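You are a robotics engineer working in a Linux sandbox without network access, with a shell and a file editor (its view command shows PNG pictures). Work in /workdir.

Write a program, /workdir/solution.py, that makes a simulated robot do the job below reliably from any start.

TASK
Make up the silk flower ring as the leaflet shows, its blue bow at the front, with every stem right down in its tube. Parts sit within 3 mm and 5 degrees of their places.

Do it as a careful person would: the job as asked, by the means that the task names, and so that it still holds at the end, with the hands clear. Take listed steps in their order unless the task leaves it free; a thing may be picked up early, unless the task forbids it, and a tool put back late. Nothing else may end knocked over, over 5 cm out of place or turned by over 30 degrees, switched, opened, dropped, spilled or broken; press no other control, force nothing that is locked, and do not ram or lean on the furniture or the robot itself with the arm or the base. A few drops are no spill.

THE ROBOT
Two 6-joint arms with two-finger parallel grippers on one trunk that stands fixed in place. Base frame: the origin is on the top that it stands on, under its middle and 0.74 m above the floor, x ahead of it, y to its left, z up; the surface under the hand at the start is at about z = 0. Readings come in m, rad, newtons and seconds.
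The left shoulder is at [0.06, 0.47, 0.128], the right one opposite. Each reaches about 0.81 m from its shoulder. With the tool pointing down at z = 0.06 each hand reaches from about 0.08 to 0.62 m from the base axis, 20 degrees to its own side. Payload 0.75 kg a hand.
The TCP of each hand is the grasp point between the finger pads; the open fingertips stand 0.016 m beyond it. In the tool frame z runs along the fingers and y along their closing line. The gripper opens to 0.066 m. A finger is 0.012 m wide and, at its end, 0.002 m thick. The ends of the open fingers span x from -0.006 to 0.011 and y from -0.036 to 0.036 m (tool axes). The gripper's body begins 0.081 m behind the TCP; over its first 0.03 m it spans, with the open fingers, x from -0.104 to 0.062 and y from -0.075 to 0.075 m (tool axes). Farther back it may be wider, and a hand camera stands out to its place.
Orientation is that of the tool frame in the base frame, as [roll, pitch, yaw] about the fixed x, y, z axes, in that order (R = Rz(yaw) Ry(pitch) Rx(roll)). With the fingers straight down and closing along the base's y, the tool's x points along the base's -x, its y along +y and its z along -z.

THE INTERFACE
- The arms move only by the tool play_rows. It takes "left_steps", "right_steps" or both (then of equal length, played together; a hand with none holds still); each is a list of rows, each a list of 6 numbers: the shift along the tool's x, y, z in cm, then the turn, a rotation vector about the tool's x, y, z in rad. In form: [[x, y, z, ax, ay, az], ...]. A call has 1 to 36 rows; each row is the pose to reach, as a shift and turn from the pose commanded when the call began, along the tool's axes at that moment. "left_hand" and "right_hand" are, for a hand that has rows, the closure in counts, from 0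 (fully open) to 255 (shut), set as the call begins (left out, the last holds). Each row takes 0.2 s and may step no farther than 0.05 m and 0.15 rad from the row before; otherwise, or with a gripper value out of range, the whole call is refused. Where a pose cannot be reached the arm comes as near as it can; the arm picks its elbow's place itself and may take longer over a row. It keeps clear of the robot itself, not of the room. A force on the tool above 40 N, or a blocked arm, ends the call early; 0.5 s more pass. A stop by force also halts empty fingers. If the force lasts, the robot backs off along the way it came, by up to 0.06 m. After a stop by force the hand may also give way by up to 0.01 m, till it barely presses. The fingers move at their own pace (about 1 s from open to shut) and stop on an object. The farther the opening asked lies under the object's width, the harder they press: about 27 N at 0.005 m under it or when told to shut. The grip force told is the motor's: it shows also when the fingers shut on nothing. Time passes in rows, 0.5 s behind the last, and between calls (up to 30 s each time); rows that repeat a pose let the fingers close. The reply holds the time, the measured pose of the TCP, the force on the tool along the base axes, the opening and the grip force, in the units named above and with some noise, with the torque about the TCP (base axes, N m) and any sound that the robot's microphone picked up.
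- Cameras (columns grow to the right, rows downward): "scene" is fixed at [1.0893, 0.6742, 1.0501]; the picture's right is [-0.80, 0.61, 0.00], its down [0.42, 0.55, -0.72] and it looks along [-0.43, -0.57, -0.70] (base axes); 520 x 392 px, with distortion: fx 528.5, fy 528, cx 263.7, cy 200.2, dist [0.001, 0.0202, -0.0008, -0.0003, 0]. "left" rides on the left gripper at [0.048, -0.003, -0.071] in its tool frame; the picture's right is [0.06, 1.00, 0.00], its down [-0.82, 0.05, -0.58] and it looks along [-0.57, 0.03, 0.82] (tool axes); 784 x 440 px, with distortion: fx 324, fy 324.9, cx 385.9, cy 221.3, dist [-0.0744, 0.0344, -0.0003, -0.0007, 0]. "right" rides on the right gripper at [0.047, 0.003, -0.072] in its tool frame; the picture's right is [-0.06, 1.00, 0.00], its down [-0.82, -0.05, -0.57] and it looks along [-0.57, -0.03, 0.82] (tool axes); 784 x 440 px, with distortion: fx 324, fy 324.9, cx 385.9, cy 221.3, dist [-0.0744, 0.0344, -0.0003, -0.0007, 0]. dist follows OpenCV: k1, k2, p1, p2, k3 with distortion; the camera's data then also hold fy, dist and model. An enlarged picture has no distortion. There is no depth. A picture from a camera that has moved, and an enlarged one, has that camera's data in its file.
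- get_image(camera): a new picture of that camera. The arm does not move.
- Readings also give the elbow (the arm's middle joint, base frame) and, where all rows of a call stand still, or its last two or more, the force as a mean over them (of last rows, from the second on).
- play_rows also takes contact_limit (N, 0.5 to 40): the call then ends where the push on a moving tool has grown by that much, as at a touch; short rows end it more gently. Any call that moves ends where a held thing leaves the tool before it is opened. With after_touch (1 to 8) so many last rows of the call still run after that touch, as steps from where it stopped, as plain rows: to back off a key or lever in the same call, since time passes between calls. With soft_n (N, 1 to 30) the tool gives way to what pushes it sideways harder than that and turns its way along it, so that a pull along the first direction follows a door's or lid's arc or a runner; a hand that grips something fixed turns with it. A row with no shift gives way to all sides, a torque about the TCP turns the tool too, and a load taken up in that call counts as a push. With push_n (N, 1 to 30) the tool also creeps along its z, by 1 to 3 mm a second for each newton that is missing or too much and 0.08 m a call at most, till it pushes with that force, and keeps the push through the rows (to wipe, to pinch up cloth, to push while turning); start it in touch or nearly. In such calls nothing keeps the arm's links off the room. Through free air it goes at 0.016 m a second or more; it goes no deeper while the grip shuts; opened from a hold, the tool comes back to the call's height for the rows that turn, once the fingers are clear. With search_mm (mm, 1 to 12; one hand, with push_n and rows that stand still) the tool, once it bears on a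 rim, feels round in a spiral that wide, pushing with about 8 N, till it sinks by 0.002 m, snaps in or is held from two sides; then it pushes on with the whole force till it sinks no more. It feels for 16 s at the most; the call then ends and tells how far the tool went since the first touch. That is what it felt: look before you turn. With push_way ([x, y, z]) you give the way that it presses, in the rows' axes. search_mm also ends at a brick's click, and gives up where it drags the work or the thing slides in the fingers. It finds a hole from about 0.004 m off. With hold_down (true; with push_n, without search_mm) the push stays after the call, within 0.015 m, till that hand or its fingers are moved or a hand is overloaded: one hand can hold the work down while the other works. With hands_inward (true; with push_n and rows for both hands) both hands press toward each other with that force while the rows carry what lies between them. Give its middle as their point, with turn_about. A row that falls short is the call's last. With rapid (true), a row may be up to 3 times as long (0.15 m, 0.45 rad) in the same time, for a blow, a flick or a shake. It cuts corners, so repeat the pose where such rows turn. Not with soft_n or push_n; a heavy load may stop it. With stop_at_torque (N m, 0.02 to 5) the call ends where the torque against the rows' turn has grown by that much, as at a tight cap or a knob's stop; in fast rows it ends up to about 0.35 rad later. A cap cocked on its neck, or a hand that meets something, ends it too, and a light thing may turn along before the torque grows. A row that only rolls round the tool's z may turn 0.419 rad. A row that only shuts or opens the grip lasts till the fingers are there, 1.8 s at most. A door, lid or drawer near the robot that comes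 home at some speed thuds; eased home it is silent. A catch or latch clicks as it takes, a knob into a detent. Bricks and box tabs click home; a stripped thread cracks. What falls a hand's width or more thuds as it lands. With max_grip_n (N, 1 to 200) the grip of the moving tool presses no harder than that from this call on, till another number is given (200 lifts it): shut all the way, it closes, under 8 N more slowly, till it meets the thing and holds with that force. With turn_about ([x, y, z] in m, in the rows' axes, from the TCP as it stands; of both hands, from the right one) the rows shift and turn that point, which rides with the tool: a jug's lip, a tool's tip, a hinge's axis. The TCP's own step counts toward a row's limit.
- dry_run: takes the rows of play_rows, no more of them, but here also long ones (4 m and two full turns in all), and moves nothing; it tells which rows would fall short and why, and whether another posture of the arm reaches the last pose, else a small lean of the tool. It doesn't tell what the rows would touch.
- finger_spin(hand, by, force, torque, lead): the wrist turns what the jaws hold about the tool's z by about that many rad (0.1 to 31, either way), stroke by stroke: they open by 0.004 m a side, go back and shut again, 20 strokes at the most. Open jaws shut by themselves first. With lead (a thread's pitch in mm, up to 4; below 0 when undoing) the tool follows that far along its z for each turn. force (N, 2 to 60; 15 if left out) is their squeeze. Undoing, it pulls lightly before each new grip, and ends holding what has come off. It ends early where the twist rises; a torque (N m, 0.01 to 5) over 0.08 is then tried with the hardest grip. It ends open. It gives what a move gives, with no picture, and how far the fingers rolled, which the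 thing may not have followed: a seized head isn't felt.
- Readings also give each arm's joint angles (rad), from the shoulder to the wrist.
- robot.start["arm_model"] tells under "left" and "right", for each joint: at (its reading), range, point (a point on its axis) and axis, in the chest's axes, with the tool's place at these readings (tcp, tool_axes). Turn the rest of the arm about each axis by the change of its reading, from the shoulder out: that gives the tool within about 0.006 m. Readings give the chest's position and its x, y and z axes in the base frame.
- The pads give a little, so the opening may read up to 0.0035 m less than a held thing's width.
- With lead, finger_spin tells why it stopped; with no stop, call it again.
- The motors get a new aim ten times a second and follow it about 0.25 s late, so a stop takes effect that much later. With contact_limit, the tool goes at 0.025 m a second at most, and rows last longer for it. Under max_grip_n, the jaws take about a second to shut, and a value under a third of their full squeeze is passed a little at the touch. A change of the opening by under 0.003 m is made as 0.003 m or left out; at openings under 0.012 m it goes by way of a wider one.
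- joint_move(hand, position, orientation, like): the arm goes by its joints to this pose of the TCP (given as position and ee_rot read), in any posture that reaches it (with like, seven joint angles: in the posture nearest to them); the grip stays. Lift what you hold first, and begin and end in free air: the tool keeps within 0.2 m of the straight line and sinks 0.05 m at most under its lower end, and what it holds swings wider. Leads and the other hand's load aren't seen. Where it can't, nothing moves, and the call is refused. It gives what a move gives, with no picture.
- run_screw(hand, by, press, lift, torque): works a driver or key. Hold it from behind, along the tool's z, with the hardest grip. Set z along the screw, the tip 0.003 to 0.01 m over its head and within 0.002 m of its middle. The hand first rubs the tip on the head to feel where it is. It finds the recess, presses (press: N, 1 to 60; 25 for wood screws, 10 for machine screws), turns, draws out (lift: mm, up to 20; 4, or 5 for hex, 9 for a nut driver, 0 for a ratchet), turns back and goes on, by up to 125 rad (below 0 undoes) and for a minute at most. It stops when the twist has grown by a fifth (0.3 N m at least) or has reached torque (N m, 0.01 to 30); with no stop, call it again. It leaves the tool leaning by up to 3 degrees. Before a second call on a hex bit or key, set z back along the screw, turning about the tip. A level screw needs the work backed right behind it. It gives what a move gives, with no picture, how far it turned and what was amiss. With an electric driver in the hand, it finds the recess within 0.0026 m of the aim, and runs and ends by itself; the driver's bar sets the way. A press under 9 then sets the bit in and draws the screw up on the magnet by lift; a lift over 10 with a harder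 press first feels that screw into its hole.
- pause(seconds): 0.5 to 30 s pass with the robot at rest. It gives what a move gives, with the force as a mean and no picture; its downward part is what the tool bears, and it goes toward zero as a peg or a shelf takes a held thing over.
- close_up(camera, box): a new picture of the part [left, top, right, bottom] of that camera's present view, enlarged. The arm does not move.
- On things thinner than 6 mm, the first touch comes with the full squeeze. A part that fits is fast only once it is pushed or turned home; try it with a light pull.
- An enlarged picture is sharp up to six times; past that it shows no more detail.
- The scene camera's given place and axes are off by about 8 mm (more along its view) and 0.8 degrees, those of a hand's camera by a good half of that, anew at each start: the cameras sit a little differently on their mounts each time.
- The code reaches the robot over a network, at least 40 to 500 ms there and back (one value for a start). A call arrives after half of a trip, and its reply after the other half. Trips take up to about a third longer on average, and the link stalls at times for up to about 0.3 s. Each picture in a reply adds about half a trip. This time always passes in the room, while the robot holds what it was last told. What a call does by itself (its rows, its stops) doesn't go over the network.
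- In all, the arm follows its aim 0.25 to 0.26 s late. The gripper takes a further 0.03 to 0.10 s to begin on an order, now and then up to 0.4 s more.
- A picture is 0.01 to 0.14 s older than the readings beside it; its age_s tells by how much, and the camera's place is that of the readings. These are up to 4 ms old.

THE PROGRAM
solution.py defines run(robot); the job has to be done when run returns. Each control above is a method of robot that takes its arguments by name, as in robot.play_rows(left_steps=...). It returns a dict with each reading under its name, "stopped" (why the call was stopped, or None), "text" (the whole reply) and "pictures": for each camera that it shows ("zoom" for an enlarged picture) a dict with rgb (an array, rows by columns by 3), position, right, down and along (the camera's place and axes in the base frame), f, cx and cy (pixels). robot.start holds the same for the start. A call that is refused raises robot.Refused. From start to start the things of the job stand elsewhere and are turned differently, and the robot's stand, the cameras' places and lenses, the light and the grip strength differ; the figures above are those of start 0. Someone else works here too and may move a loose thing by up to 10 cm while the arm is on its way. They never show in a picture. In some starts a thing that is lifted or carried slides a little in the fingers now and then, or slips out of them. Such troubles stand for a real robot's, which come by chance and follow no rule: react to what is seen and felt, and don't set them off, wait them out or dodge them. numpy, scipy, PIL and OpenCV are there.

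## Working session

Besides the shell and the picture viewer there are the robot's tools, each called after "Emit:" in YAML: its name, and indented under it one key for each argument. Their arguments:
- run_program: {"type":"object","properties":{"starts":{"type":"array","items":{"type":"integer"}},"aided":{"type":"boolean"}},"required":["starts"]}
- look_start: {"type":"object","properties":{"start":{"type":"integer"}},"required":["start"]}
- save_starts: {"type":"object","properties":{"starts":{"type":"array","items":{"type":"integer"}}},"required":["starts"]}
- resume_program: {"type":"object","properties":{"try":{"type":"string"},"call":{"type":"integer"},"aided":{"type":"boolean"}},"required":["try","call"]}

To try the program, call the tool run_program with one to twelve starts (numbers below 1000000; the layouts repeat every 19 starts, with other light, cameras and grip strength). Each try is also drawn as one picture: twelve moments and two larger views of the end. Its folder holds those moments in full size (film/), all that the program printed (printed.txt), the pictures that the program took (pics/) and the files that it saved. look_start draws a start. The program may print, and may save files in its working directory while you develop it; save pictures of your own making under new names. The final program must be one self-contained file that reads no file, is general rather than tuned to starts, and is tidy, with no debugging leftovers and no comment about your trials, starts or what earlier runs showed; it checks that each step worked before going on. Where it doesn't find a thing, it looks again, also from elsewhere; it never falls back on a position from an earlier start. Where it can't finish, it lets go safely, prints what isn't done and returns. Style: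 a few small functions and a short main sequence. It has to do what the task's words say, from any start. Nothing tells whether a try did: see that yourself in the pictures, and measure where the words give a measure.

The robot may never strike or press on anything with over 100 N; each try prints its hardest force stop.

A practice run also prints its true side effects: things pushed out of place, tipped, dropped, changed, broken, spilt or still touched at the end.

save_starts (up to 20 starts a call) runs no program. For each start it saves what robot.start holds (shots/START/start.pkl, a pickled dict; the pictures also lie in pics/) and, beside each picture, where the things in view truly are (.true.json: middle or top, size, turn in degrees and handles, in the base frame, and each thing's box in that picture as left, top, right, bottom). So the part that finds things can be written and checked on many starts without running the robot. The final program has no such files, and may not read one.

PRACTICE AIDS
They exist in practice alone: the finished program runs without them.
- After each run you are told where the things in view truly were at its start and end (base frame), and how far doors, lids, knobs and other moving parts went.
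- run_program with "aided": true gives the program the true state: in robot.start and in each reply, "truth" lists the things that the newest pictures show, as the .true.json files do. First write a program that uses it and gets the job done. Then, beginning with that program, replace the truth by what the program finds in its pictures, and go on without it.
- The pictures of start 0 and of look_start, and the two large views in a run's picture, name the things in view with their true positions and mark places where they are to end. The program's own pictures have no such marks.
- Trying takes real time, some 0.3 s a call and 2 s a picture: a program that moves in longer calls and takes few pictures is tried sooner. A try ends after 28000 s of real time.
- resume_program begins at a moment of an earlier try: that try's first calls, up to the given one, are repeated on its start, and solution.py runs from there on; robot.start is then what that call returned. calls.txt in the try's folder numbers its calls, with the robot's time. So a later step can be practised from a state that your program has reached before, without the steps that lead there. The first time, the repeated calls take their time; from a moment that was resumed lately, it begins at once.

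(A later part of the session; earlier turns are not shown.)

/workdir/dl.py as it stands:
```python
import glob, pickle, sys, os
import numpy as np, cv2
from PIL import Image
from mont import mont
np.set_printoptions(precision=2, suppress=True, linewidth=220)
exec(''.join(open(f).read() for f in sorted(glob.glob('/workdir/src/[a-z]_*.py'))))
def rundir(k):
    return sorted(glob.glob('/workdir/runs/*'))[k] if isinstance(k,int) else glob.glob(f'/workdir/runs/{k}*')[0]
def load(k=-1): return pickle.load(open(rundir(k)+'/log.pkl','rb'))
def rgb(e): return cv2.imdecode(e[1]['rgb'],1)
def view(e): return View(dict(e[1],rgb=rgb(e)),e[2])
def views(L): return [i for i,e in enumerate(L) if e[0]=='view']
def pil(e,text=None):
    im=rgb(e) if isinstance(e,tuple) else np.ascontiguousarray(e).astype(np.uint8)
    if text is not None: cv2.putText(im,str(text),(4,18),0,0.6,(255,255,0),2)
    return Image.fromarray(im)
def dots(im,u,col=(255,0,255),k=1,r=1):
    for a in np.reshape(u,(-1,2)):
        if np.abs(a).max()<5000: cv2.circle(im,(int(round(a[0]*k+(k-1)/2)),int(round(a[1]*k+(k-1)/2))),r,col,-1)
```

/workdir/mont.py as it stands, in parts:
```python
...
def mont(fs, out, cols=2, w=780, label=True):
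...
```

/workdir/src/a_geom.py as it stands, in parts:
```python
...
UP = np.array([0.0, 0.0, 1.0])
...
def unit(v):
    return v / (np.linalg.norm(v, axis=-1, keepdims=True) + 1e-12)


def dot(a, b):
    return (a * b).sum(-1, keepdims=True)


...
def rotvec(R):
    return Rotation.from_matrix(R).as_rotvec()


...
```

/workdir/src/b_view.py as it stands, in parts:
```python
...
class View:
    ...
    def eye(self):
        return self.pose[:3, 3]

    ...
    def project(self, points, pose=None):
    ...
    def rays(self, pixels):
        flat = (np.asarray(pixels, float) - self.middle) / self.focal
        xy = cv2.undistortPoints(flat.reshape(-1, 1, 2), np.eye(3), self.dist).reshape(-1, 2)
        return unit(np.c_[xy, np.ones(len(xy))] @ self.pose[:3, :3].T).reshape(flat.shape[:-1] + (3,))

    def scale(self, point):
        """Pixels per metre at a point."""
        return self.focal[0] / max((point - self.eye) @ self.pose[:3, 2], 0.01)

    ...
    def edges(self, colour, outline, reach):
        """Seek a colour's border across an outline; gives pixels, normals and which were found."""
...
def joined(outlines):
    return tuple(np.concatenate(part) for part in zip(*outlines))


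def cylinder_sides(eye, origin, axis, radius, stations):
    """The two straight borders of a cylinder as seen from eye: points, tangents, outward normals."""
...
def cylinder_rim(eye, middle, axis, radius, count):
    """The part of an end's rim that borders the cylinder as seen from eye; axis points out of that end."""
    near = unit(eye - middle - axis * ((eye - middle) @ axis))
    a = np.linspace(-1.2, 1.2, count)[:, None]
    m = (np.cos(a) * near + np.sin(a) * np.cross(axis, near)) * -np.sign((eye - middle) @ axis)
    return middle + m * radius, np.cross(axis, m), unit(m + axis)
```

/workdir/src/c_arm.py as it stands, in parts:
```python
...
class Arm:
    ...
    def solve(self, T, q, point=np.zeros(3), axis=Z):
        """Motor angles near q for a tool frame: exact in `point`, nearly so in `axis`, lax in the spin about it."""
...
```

View /workdir/start0/pics/000_scene.png

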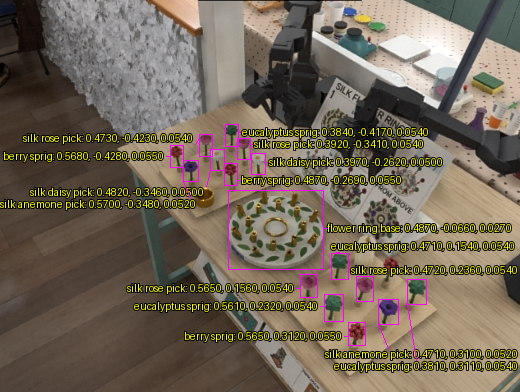

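```bash
cd /workdir; cat mont.py; cat an2.py; python -c "
from dl import *
for r in ['008_start3','008_start9','008_start13']:
    L=load(r); V=views(L); print(r,V)
L=load('008_start3'); V=views(L)
mont([pil(L[i],i) for i in V[13:]],'v/m.png',cols=4,w=480) if 'w' in mont.__code__.co_varnames else None
"; python -c "
import json
t=json.load(open('/workdir/shots/0/pics/000_scene.true.json'))
print(json.dumps(t)[:3000])"
```

```text
import sys
from PIL import Image, ImageDraw
def mont(fs, out, cols=2, w=780, label=True):
    ims=[Image.open(f).convert('RGB') if isinstance(f,str) else f for f in fs]
    ims=[im.resize((w,int(im.size[1]*w/im.size[0])),Image.LANCZOS) for im in ims]
    rows=[ims[i:i+cols] for i in range(0,len(ims),cols)]
    H=sum(max(i.size[1] for i in r) for r in rows)
    W=Image.new('RGB',(w*cols,H)); y=0;k=0
    for r in rows:
        for j,im in enumerate(r):
            if label and isinstance(fs[k],str): ImageDraw.Draw(im).text((3,3),fs[k].split('/')[-1],fill=(255,255,0))
            W.paste(im,(j*w,y)); k+=1
        y+=max(i.size[1] for i in r)
    W.save(out)
if __name__=='__main__':
    mont(sys.argv[4:],sys.argv[1],int(sys.argv[2]),int(sys.argv[3]))
sys_argv=None
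from an1 import *
import dl
def setgeo(g):
    dl.TUBE_RADIUS=g[0]; dl.DECK=g[1]; dl.SEAT_RADII=(g[2],g[3]); dl.SEAT_TOP=g[4]
    dl.MOUTHS=np.r_[INNER*g[5]+UP*g[6],OUTER*g[7]+UP*g[8]]; dl.AXES=np.r_[np.tile(UP,(8,1)),OUTER*np.sin(g[9])+UP*np.cos(g[9])]
g0=np.array([.0072,.02,.0278,.0325,.0264,.0728,.05,.113,.0508,np.radians(22)])
if not os.path.exists('an2.pkl'):
    D=[]
    for r in ('008_start3','008_start9','008_start13'):
        L,cal,S,ring=data(r); V=views(L); ids=[i for i in V if L[i][1].get('fy') and L[i][1]['rgb'].size and L[i][1]['f']==324 and i>10]; print(len(ids),len(S))
        obs=[]
        for i,(s,q,T) in zip(ids,S):
            v=view(L[i]); v.pose=T; o=ring_outline(np.eye(4),v.eye); px,n,ok=v.edges('brass',o,2); e=dot(v.project(o[0])-px,n)[:,0]; ok&=np.abs(e)<1.2
            v.rgb=None; v.masks={}; obs.append((s,q,v,px,n,ok))
        D.append((cal['mount'],ring,obs))
    pickle.dump(D,open('an2.pkl','wb'))
D=pickle.load(open('an2.pkl','rb'))
# linearise every picture in (camera nudge, geometry)
lin=[]
for mount,ring,obs in D:
    o=[]
    for s,q,v,px,n,ok in obs:
        def f(x,g): setgeo(g); return dot(v.project(dl.ring_outline(np.eye(4),v.eye)[0],v.pose@nudge(x))-px,n)[ok,0]
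        r=f(np.zeros(6),g0); J=np.stack([f(np.eye(6)[i]*1e-5,g0)-r for i in range(6)]+[f(np.zeros(6),g0+np.eye(10)[i]*1e-6)*10-r*10 for i in range(10)],1)*1e5
        w=1/np.sqrt(1+(r/0.5)**2); Q,R=np.linalg.qr(np.c_[J,r]*w[:,None]/1.0); o.append((s,q,v.pose,R))
    lin.append((mount,ring,o))
def fit(keys,freegeo):
    sl=np.concatenate([[G[k][1]]*G[k][0] for k in keys]); idx=np.cumsum([G[k][0] for k in keys]); n=len(sl); per=2*n+3
    sc=np.r_[np.tile(np.r_[sl,sl,0.0003,0.0003,0.005],3),np.array([1,1,1,1,1,1,1,1,.3,30])*(0.002 if freegeo else 1e-7)]
    def part(x,d,detail=False):
        mount,ring,o=lin[d]; y=x[d*per:][:per]; W=shifted(ring,[y[-3],y[-2],0])@frame(turn(Z*y[-1])); out=[]
        for s,q,T,R in o:
            k=int(s=='right'); P=dict(zip(keys,np.split(y[k*n:][:n],idx[:-1]))); e=difference(T,inverse(W)@fkx(arm(s),q,P)@mount[k])
            if detail:
                e0=-np.linalg.solve(R[:6,:6],R[:6,6:]@np.r_[x[-10:],1]); c=inverse(T)[:3,3]; out.append(np.r_[(e-e0)[:3]+np.cross((e-e0)[3:],c),(e-e0)[3:]]*1000)
            else: out.append((R@np.r_[e,x[-10:],1])[:16])
        return np.array(out) if detail else np.concatenate(out)
    x=np.zeros(len(sc))
    for it in range(3):
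        r=[part(x,d) for d in range(3)]; m=len(r[0]); J=np.zeros((3*m,len(x)))
        for d in range(3):
            for i in list(range(d*per,d*per+per))+list(range(3*per,3*per+10)):
                y=x.copy(); y[i]+=sc[i]*1e-3; J[d*m:d*m+m,i]=(part(y,d)-r[d])*1e3
        r=np.concatenate(r); x-=sc*np.linalg.solve(J.T@J+np.eye(len(x)),J.T@r+x/sc)
    E=np.concatenate([part(x,d,True) for d in range(3)])
    print(keys,freegeo,'cost',round(sum((part(x,d)**2).sum() for d in range(3))),round(((x/sc)**2).sum()),np.sqrt((E**2).mean(0)))
    if freegeo: print('   geo',(g0+x[-10:])*np.r_[[1000]*9,57.3])
    return x[:-10].reshape(3,per)
008_start3 [0, 1, 7, 9, 12, 15, 18, 21, 25, 28, 31, 34, 40, 44, 48, 52, 56, 60, 64, 68, 72, 77, 81, 85, 89, 93, 97, 101, 105, 109, 113]
008_start9 [0, 1, 7, 9, 12, 15, 18, 21, 25, 28, 31, 34, 40, 44, 48, 52, 56, 60, 64, 68, 72, 77, 81, 85, 89, 93, 97, 101, 105, 109, 113]
008_start13 [0, 1, 7, 9, 12, 15, 18, 21, 25, 28, 31, 34, 40, 44, 48, 52, 56, 60, 64, 68, 72, 77, 81, 85, 89, 93, 97, 101, 105, 109, 113]
{"time_s": 0.0, "things": [{"name": "flower ring base", "centre": [0.487, -0.066, 0.027], "size": [0.25, 0.255, 0.054], "yaw": 92.0, "tilt": 0, "foot_top_z": [0.0, 0.054], "box": [228, 190, 323, 269]}, {"name": "silk daisy pick", "centre": [0.482, -0.346, 0.05], "size": [0.044, 0.044, 0.082], "yaw": 86.0, "tilt": 3, "foot_top_z": [0.008, 0.092], "box": [210, 149, 224, 170]}, {"name": "silk rose pick", "centre": [0.565, 0.156, 0.054], "size": [0.038, 0.038, 0.09], "yaw": 90.0, "tilt": 3, "foot_top_z": [0.008, 0.101], "box": [300, 274, 317, 297]}, {"name": "silk anemone pick", "centre": [0.471, 0.31, 0.052], "size": [0.042, 0.042, 0.085], "yaw": 90.0, "tilt": 3, "foot_top_z": [0.008, 0.095], "box": [378, 299, 398, 324]}, {"name": "silk rose pick",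 "centre": [0.473, -0.423, 0.054], "size": [0.038, 0.038, 0.09], "yaw": 86.0, "tilt": 3, "foot_top_z": [0.008, 0.101], "box": [199, 134, 212, 156]}, {"name": "silk daisy pick", "centre": [0.397, -0.262, 0.05], "size": [0.044, 0.044, 0.082], "yaw": 86.0, "tilt": 3, "foot_top_z": [0.008, 0.092], "box": [251, 153, 265, 174]}, {"name": "silk rose pick", "centre": [0.472, 0.236, 0.054], "size": [0.038, 0.038, 0.09], "yaw": 90.0, "tilt": 3, "foot_top_z": [0.008, 0.101], "box": [356, 276, 373, 301]}, {"name": "silk anemone pick", "centre": [0.57, -0.348, 0.052], "size": [0.042, 0.042, 0.085], "yaw": 86.0, "tilt": 3, "foot_top_z": [0.008, 0.095], "box": [183, 160, 198, 181]}, {"name": "silk rose pick", "centre": [0.392, -0.341, 0.054], "size": [0.038, 0.038, 0.09], "yaw": 86.0, "tilt": 3, "foot_top_z": [0.008, 0.101], "box": [237, 138, 250, 159]}, {"name": "eucalyptus sprig", "centre": [0.471, 0.154, 0.054], "size": [0.04, 0.04, 0.089], "yaw": 90.0, "tilt": 3, "foot_top_z": [0.008, 0.099], "box": [331, 253, 348, 279]}, {"name": "berry sprig", "centre": [0.568, -0.428, 0.055], "size": [0.035, 0.035, 0.092], "yaw": 86.0, "tilt": 3, "foot_top_z": [0.008, 0.102], "box": [170, 145, 183, 167]}, {"name": "eucalyptus sprig", "centre": [0.384, -0.417, 0.054], "size": [0.04, 0.04, 0.089], "yaw": 86.0, "tilt": 3, "foot_top_z": [0.008, 0.099], "box": [225, 124, 238, 146]}, {"name": "berry sprig", "centre": [0.565, 0.312, 0.055], "size": [0.035, 0.035, 0.092], "yaw": 90.0, "tilt": 3, "foot_top_z": [0.008, 0.102], "box": [348, 322, 365, 345]}, {"name": "eucalyptus sprig", "centre": [0.381, 0.311, 0.054], "size": [0.04, 0.04, 0.089], "yaw": 90.0, "tilt": 3, "foot_top_z": [0.008, 0.099], "box": [407, 279, 426, 304]}, {"name": "berry sprig", "centre": [0.487, -0.269, 0.055], "size": [0.035, 0.035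, 0.092], "yaw": 86.0, "tilt": 3, "foot_top_z": [0.008, 0.102], "box": [224, 163, 237, 185]}, {"name": "eucalyptus sprig", "centre": [0.561, 0.232, 0.054], "size": [0.04, 0.04, 0.089], "yaw": 90.0, "tilt": 3, "foot_top_z": [0.008, 0.099], "box": [324, 294, 343, 321]}]}
```

```bash
cd /workdir; python -c "
from dl import *
L=load('008_start3'); V=views(L)
mont([pil(L[i],i) for i in V[12:]],'v/m.png',cols=4,w=490)
"
```

```text
(no output)
```

View /workdir/v/m.png

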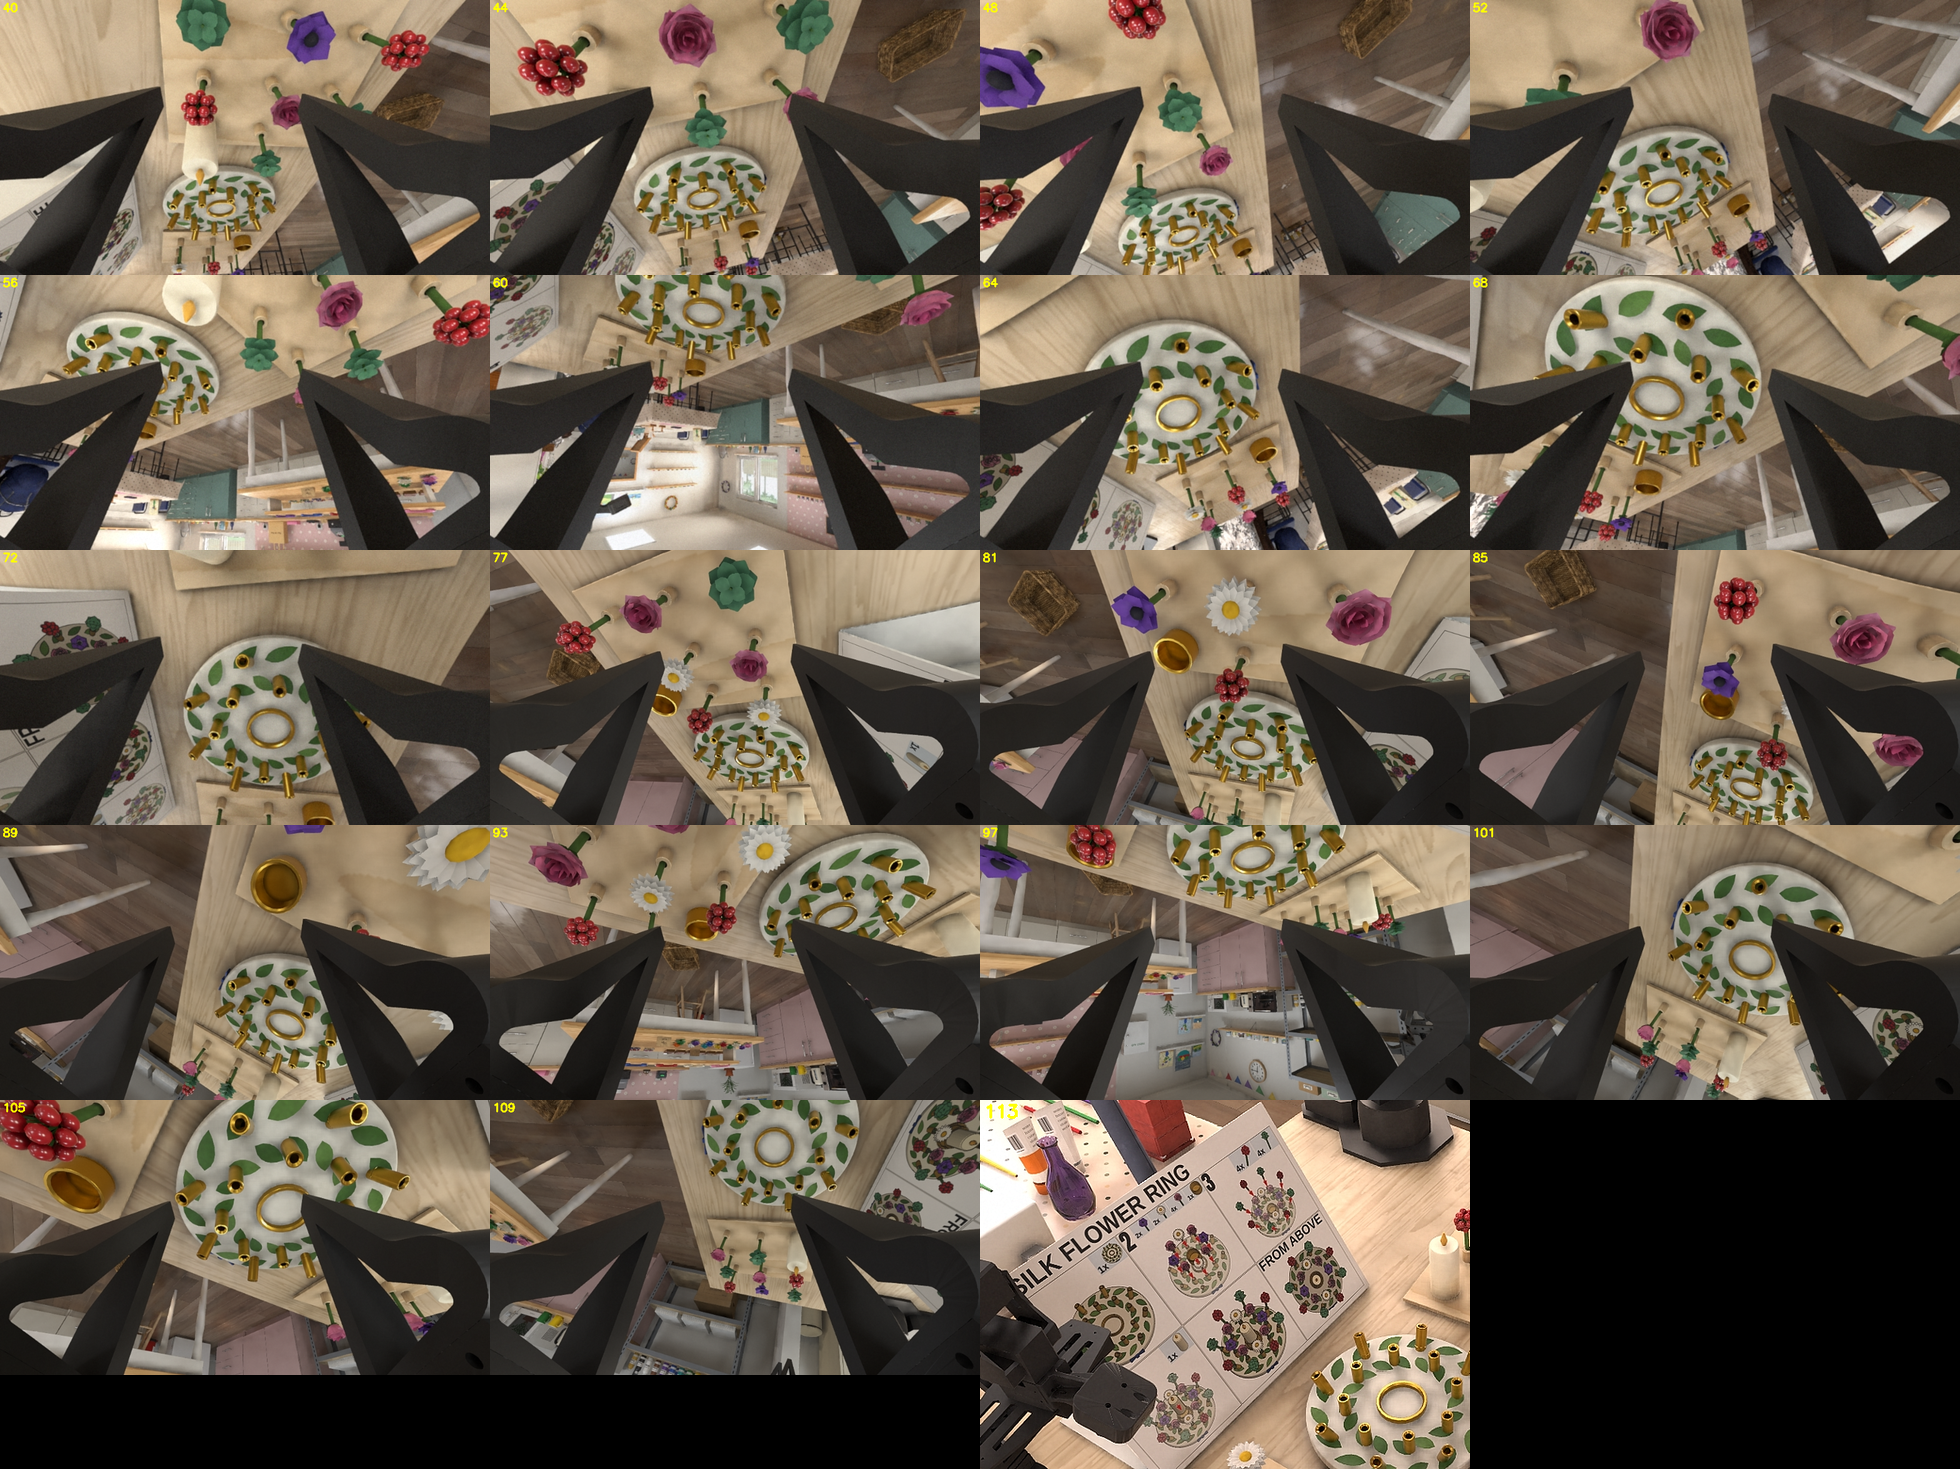

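```bash
cd /workdir; python -c "
from dl import *
L=load('008_start3')
def crop(i,x0,y0,x1,y1,k):
    im=rgb(L[i])[y0:y1,x0:x1]; im=cv2.resize(im,None,fx=k,fy=k,interpolation=cv2.INTER_CUBIC); return pil(im,i)
ims=[crop(89,360,20,520,160,4),crop(105,50,60,210,200,4),crop(81,230,100,390,240,4),crop(40,240,170,400,310,4),crop(56,220,0,380,140,4),crop(109,420,190,580,330,4)]
mont(ims,'v/m.png',cols=3,w=640)
import pickle
s=pickle.load(open('shots/0/start.pkl','rb'))
for j in s['arm_model']['left']['joints'] if 'joints' in s['arm_model']['left'] else [s['arm_model']['left']]: print(j)
"
```

```text
{'at': [0.94876, 0.54978, 0.0, 0.71367, 0.00035, 1.8956, 0.94335], 'range': [[-3.05433, 3.05433], [-1.81514, 1.22173], [0.0, 0.0], [0.03491, 3.10669], [-3.05433, 3.05433], [-1.8326, 2.19911], [-3.05433, 3.05433]], 'point': [[0.06, 0.47, -0.048], [0.06, 0.47, 0.0], [0.06, 0.47, 0.0], [0.1809, 0.3013, 0.2247], [0.292, 0.1464, 0.2852], [0.3475, 0.069, 0.3155], [0.3464, 0.0704, 0.2107]], 'axis': [[0.0, 0.0, -1.0], [0.8127, 0.5827, 0.0], [0.0, 0.0, 0.0], [0.8127, 0.5827, 0.0], [-0.5554, 0.7746, -0.3026], [0.8128, 0.5826, -0.0004], [0.0105, -0.014, 0.9998]], 'slides': [False, False, False, False, False, False, False], 'tcp': [0.3455, 0.0717, 0.1158], 'tool_axes': [[-0.9999, 0.0046, 0.0098], [0.0048, 0.9999, 0.0139], [-0.0097, 0.014, -0.9999]]}
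```

View /workdir/v/m.png

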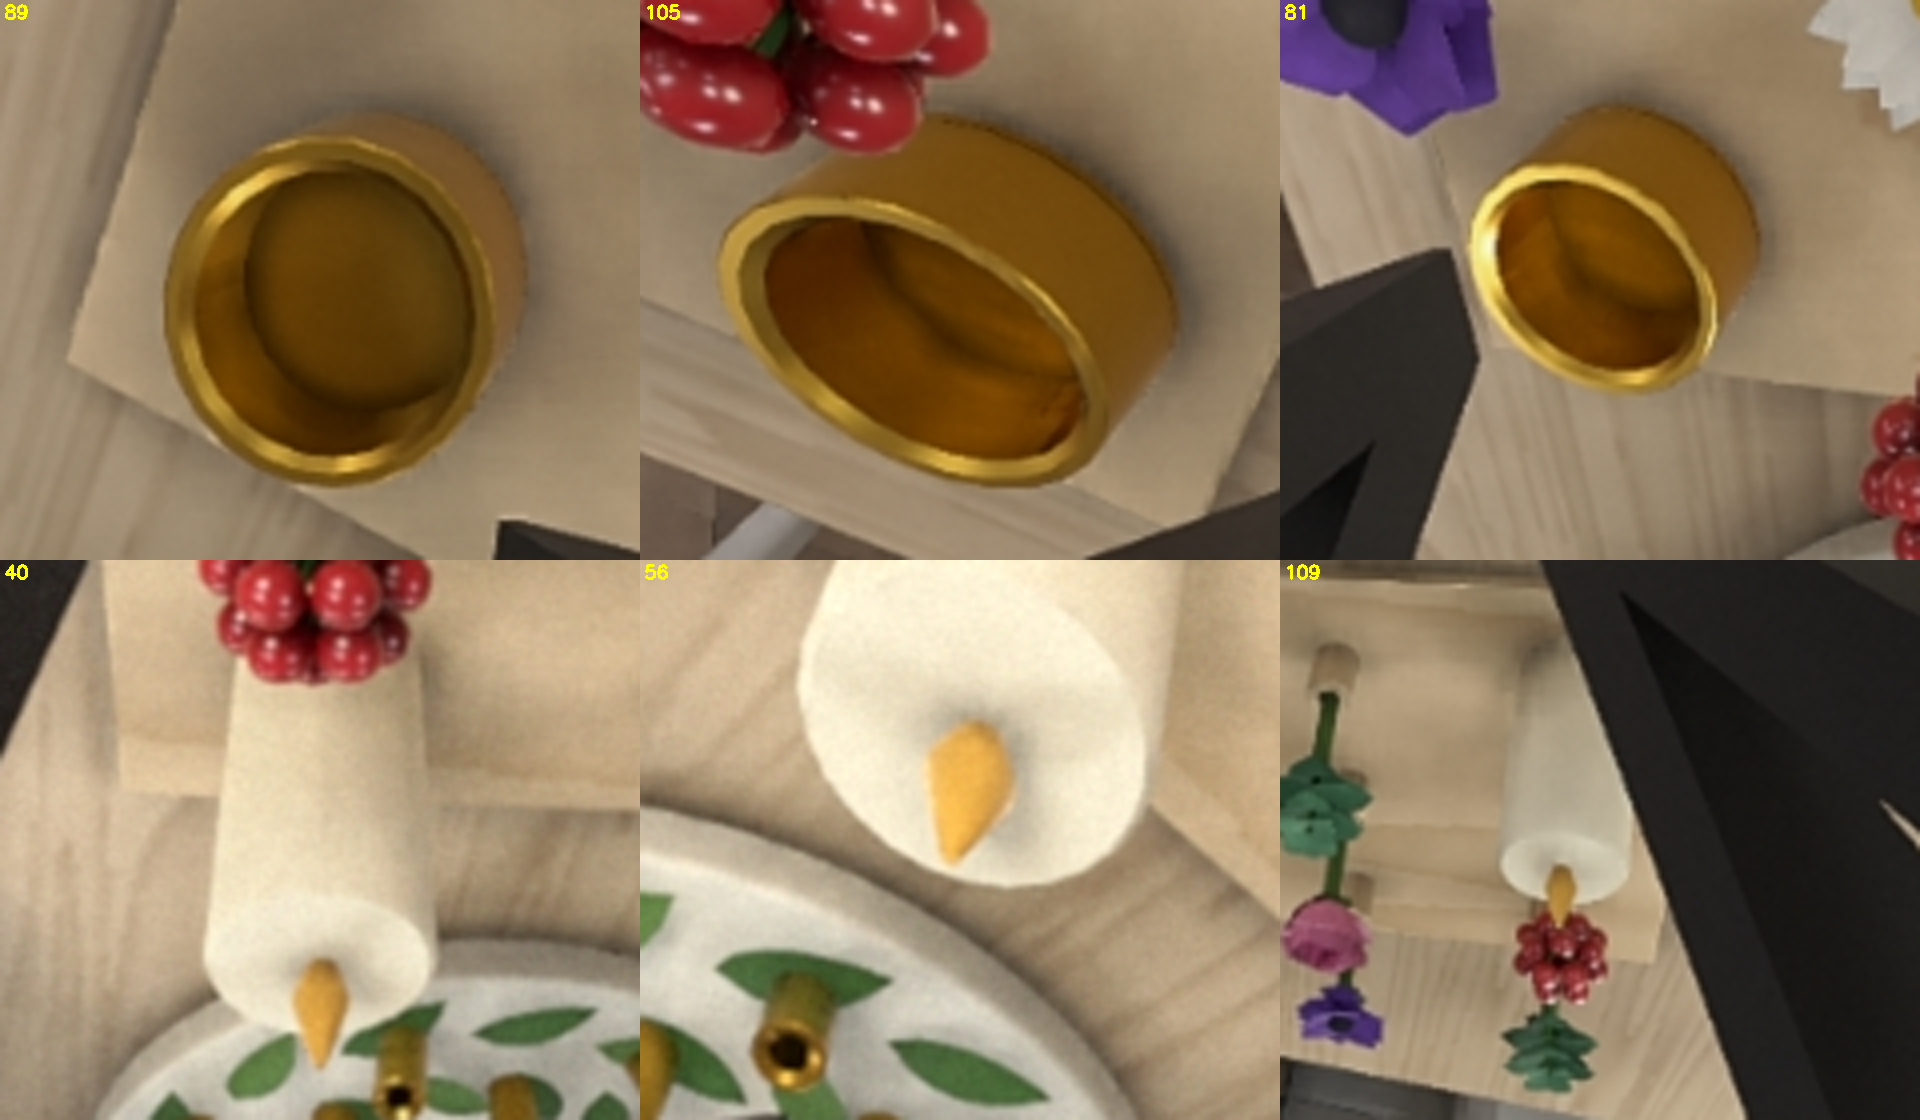

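```bash
cd /workdir; cat > g5.py <<'E'
from dl import *
L=load('008_start3')
S={e[1]['id']:e[1]['T'] for e in L if e[0]=='sight'}
def V(i):
    v=view(L[i]); v.pose=S[i]; return v
def tri(obs):
    A=np.zeros((3,3));b=np.zeros(3)
    for v,u in obs:
        d=v.rays(np.array([u],float))[0]; M=np.eye(3)-np.outer(d,d); A+=M;b+=M@v.eye
    p=np.linalg.solve(A,b); return p,[np.round(v.project(p)-u,1) for v,u in obs]
def px(x,y,x0,y0,col,row): return ((x-640*col+.5)/4-.5+x0,(y-560*row+.5)/4-.5+y0)
vs={i:V(i) for i in (89,105,81,40,56,109,101,64,68)}
c,r=tri([(vs[89],px(332,312,360,20,0,0)),(vs[105],px(915,340,50,60,1,0)),(vs[81],px(1595,278,230,100,2,0))]); print('cup top',c*1000,r)
f,r=tri([(vs[40],px(320,1067,240,170,0,1)),(vs[56],px(953,863,220,0,1,1)),(vs[109],px(1561,925,420,190,2,1))]); print('flame tip',f*1000,r)
t,r=tri([(vs[40],px(321,965,240,170,0,1)),(vs[56],px(975,735,220,0,1,1)),(vs[109],px(1565,868,420,190,2,1))]); print('candle top',t*1000,r)
print('candle width',230/4/vs[40].scale(t),128/4/vs[109].scale(t))
x=np.r_[c,0.027,0.008]
def out(x,eye):
    top=x[:3]; h=x[2]-x[4]
    return joined([cylinder_sides(eye,top,-UP,x[3],np.linspace(.003,h-.003,6)),cylinder_rim(eye,top,UP,x[3],15),cylinder_rim(eye,top-UP*h,-UP,x[3],15)])
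for reach in (6,4,3,2):
    E=[(vs[i],)+vs[i].edges('brass',out(x,vs[i].eye),reach) for i in (89,105,81)]
    fit=least_squares(lambda x:np.concatenate([dot(v.project(out(x,v.eye)[0])-p,n)[ok,0] for v,p,n,ok in E]),x,x_scale=1e-3,loss='soft_l1',f_scale=.5); x=fit.x; print(x*1000,np.std(fit.fun))
# inner rims in view 89 
v=vs[89]
for name,pts,z in (('chamfer top',[(178,312),(485,318)],x[2]),('bore',[(196,300),(471,318)],x[2]-.003),('floor',[(246,275),(471,300)],x[4]+.003)):
    d=v.rays(np.array([px(a,b,360,20,0,0) for a,b in pts])); P=v.eye+d*((z-v.eye[2])/d[:,2])[:,None]; print(name,np.linalg.norm(P[:,:2]-x[:2],axis=1)*1000)
# leaflet
cal=[e for e in L if e[0]=='cal'][0][1]; print(cal['ring'])
E
python g5.py; python -c "
from dl import *
ims=[]
for r in ['008_start3','008_start9','008_start13']:
    L=load(r); ims.append(pil(L[113]))
mont(ims,'v/m.png',cols=2,w=900); print([i.size for i in ims])
"
```

```text
cup top [ 111.61 -191.84   37.39] [array([-0. ,  0.6]), array([-0.1,  0.2]), array([-0. , -0.4])]
flame tip [-82.43 212.61 122.87] [array([ 0.1, -1.6]), array([-2.9,  0.8]), array([-0.6,  0.4])]
candle top [-83.13 213.01 100.02] [array([-0.4, -1.5]), array([-1.2,  2. ]), array([-0.2,  0.2])]
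candle width 0.04298567330260289 0.04220388191979561
[ 112.51 -189.96   38.43   26.25   10.21] 1.4985295237302545
[ 112.65 -189.88   38.69   26.19    9.8 ] 1.0837454967658708
[ 112.54 -189.92   38.7    26.22    9.97] 0.8823903674409983
[ 112.56 -189.93   38.7    26.23    9.98] 0.7447217581386375
chamfer top [23.66 25.58]
bore [21.75 22.91]
floor [21.19 18.53]
[[ 1.    0.03  0.    0.45]
 [-0.03  1.    0.   -0.06]
 [ 0.    0.    1.    0.  ]
 [ 0.    0.    0.    1.  ]]
[(520, 392), (520, 392), (520, 392)]
```

View /workdir/v/m.png

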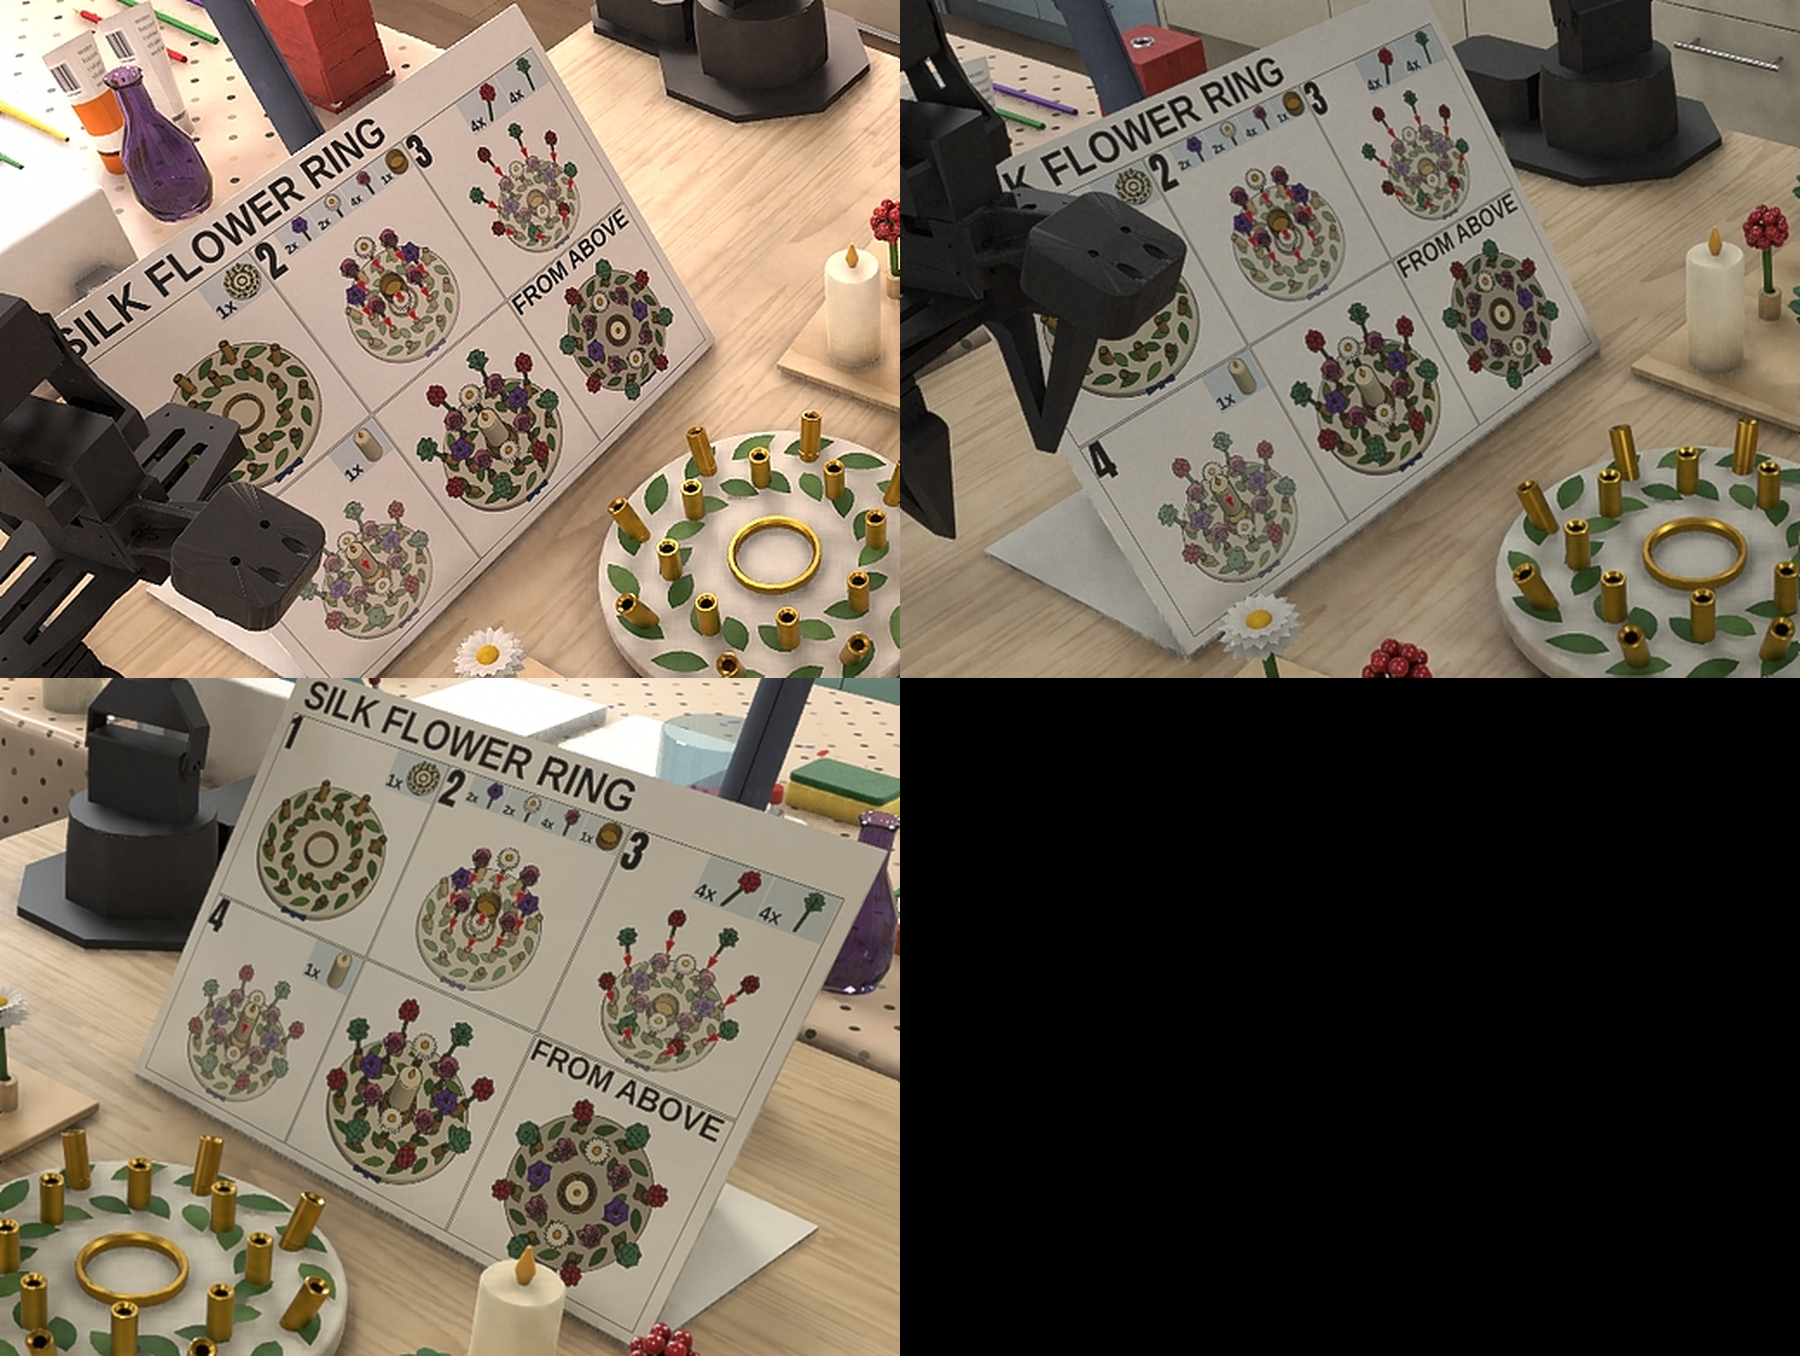

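```bash
cd /workdir; cat > g6.py <<'E'
from dl import *
for r,bl,br,tr in (('008_start13',(135,399),(637,663),(897,168)),('008_start9',(287,657),(699,350),(520,-3)),('008_start3',(440,578),(713,348),(516,3))):
    L=load(r); v=view(L[113]); cal=[e for e in L if e[0]=='cal'][0][1]; ring=cal['ring']
    d=v.rays(np.array([bl,br,tr])*520/900); P=v.eye+d*((0.003-v.eye[2])/d[:,2])[:,None]
    e=unit(P[1]-P[0]); t=((P[1]-v.eye)@e)/(d[2]@e); T=v.eye+d[2]*t
    print(r,'ring',ring[:2,3]*1000,np.degrees(rotvec(ring[:3,:3]))[2].round(1),'bl',P[0]*1000,'br',P[1]*1000,'tr',T*1000,'w',np.linalg.norm(P[1]-P[0]),'up',(T-P[1])*1000)
E
python g6.py; python -c "
from dl import *
L=load('005'); V=views(L); print(V)
mont([pil(L[i],i) for i in V],'v/m.png',cols=5,w=390)
" || ls runs/005*/pics
```

```text
008_start13 ring [455.13 -60.68] -1.6 bl [ 276.59 -246.91    3.  ] br [267.81 159.29   3.  ] tr [ 85.25 155.34 251.32] w 0.40629509473819814 up [-182.56   -3.94  248.32]
008_start9 ring [495.02 -50.47] -7.9 bl [ 278.92 -275.      3.  ] br [281.4 139.7   3. ] tr [134.8  140.57 253.51] w 0.4147062545719575 up [-146.6     0.87  250.51]
008_start3 ring [450.52 -55.1 ] -1.6 bl [ 251.19 -188.65    3.  ] br [271.64 105.39   3.  ] tr [113.22 116.41 259.74] w 0.2947586073626022 up [-158.42   11.02  256.74]
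[]
000_left.json
000_left.png
000_right.json
000_right.png
000_scene.json
000_scene.png
004_scene.json
004_scene.png
005_zoom.json
005_zoom.png
006_zoom.json
006_zoom.png
010_right.json
010_right.png
013_right.json
013_right.png
017_right.json
017_right.png
020_right.json
020_right.png
024_right.json
024_right.png
027_right.json
027_right.png
031_right.json
031_right.png
035_right.json
035_right.png
038_right.json
038_right.png
041_right.json
041_right.png
043_right.json
043_right.png
045_right.json
045_right.png
047_right.json
047_right.png
050_right.json
050_right.png
052_right.json
052_right.png
054_right.json
054_right.png
057_right.json
057_right.png
059_right.json
059_right.png
061_right.json
061_right.png
063_right.json
063_right.png
066_right.json
066_right.png
068_right.json
068_right.png
070_right.json
070_right.png
073_right.json
073_right.png
075_right.json
075_right.png
077_right.json
077_right.png
079_right.json
079_right.png
082_right.json
082_right.png
084_right.json
084_right.png
086_right.json
086_right.png
089_right.json
089_right.png
091_right.json
091_right.png
093_right.json
093_right.png
095_right.json
095_right.png
098_right.json
098_right.png
100_right.json
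100_right.png
102_right.json
102_right.png
105_right.json
105_right.png
107_right.json
107_right.png
109_right.json
109_right.png
111_right.json
111_right.png
114_right.json
114_right.png
116_right.json
116_right.png
118_right.json
118_right.png
121_right.json
121_right.png
123_right.json
123_right.png
126_right.json
126_right.png
133_left.json
133_left.png
137_left.json
137_left.png
140_left.json
140_left.png
144_left.json
144_left.png
147_left.json
147_left.png
151_left.json
151_left.png
154_left.json
154_left.png
158_left.json
158_left.png
161_left.json
161_left.png
204_left.json
204_left.png
206_left.json
206_left.pngTraceback (most recent call last):
    fh = fp.fileno()
         ^^^^^^^^^
AttributeError: '_idat' object has no attribute 'fileno'

During handling of the above exception, another exception occurred:

Traceback (most recent call last):
  File "<string>", line 4, in <module>
    mont([pil(L[i],i) for i in V],'v/m.png',cols=5,w=390)
    ~~~~^^^^^^^^^^^^^^^^^^^^^^^^^^^^^^^^^^^^^^^^^^^^^^^^^
  File "/workdir/mont.py", line 14, in mont
    W.save(out)
    ~~~~~~^^^^^
ValueError: cannot write empty image
```

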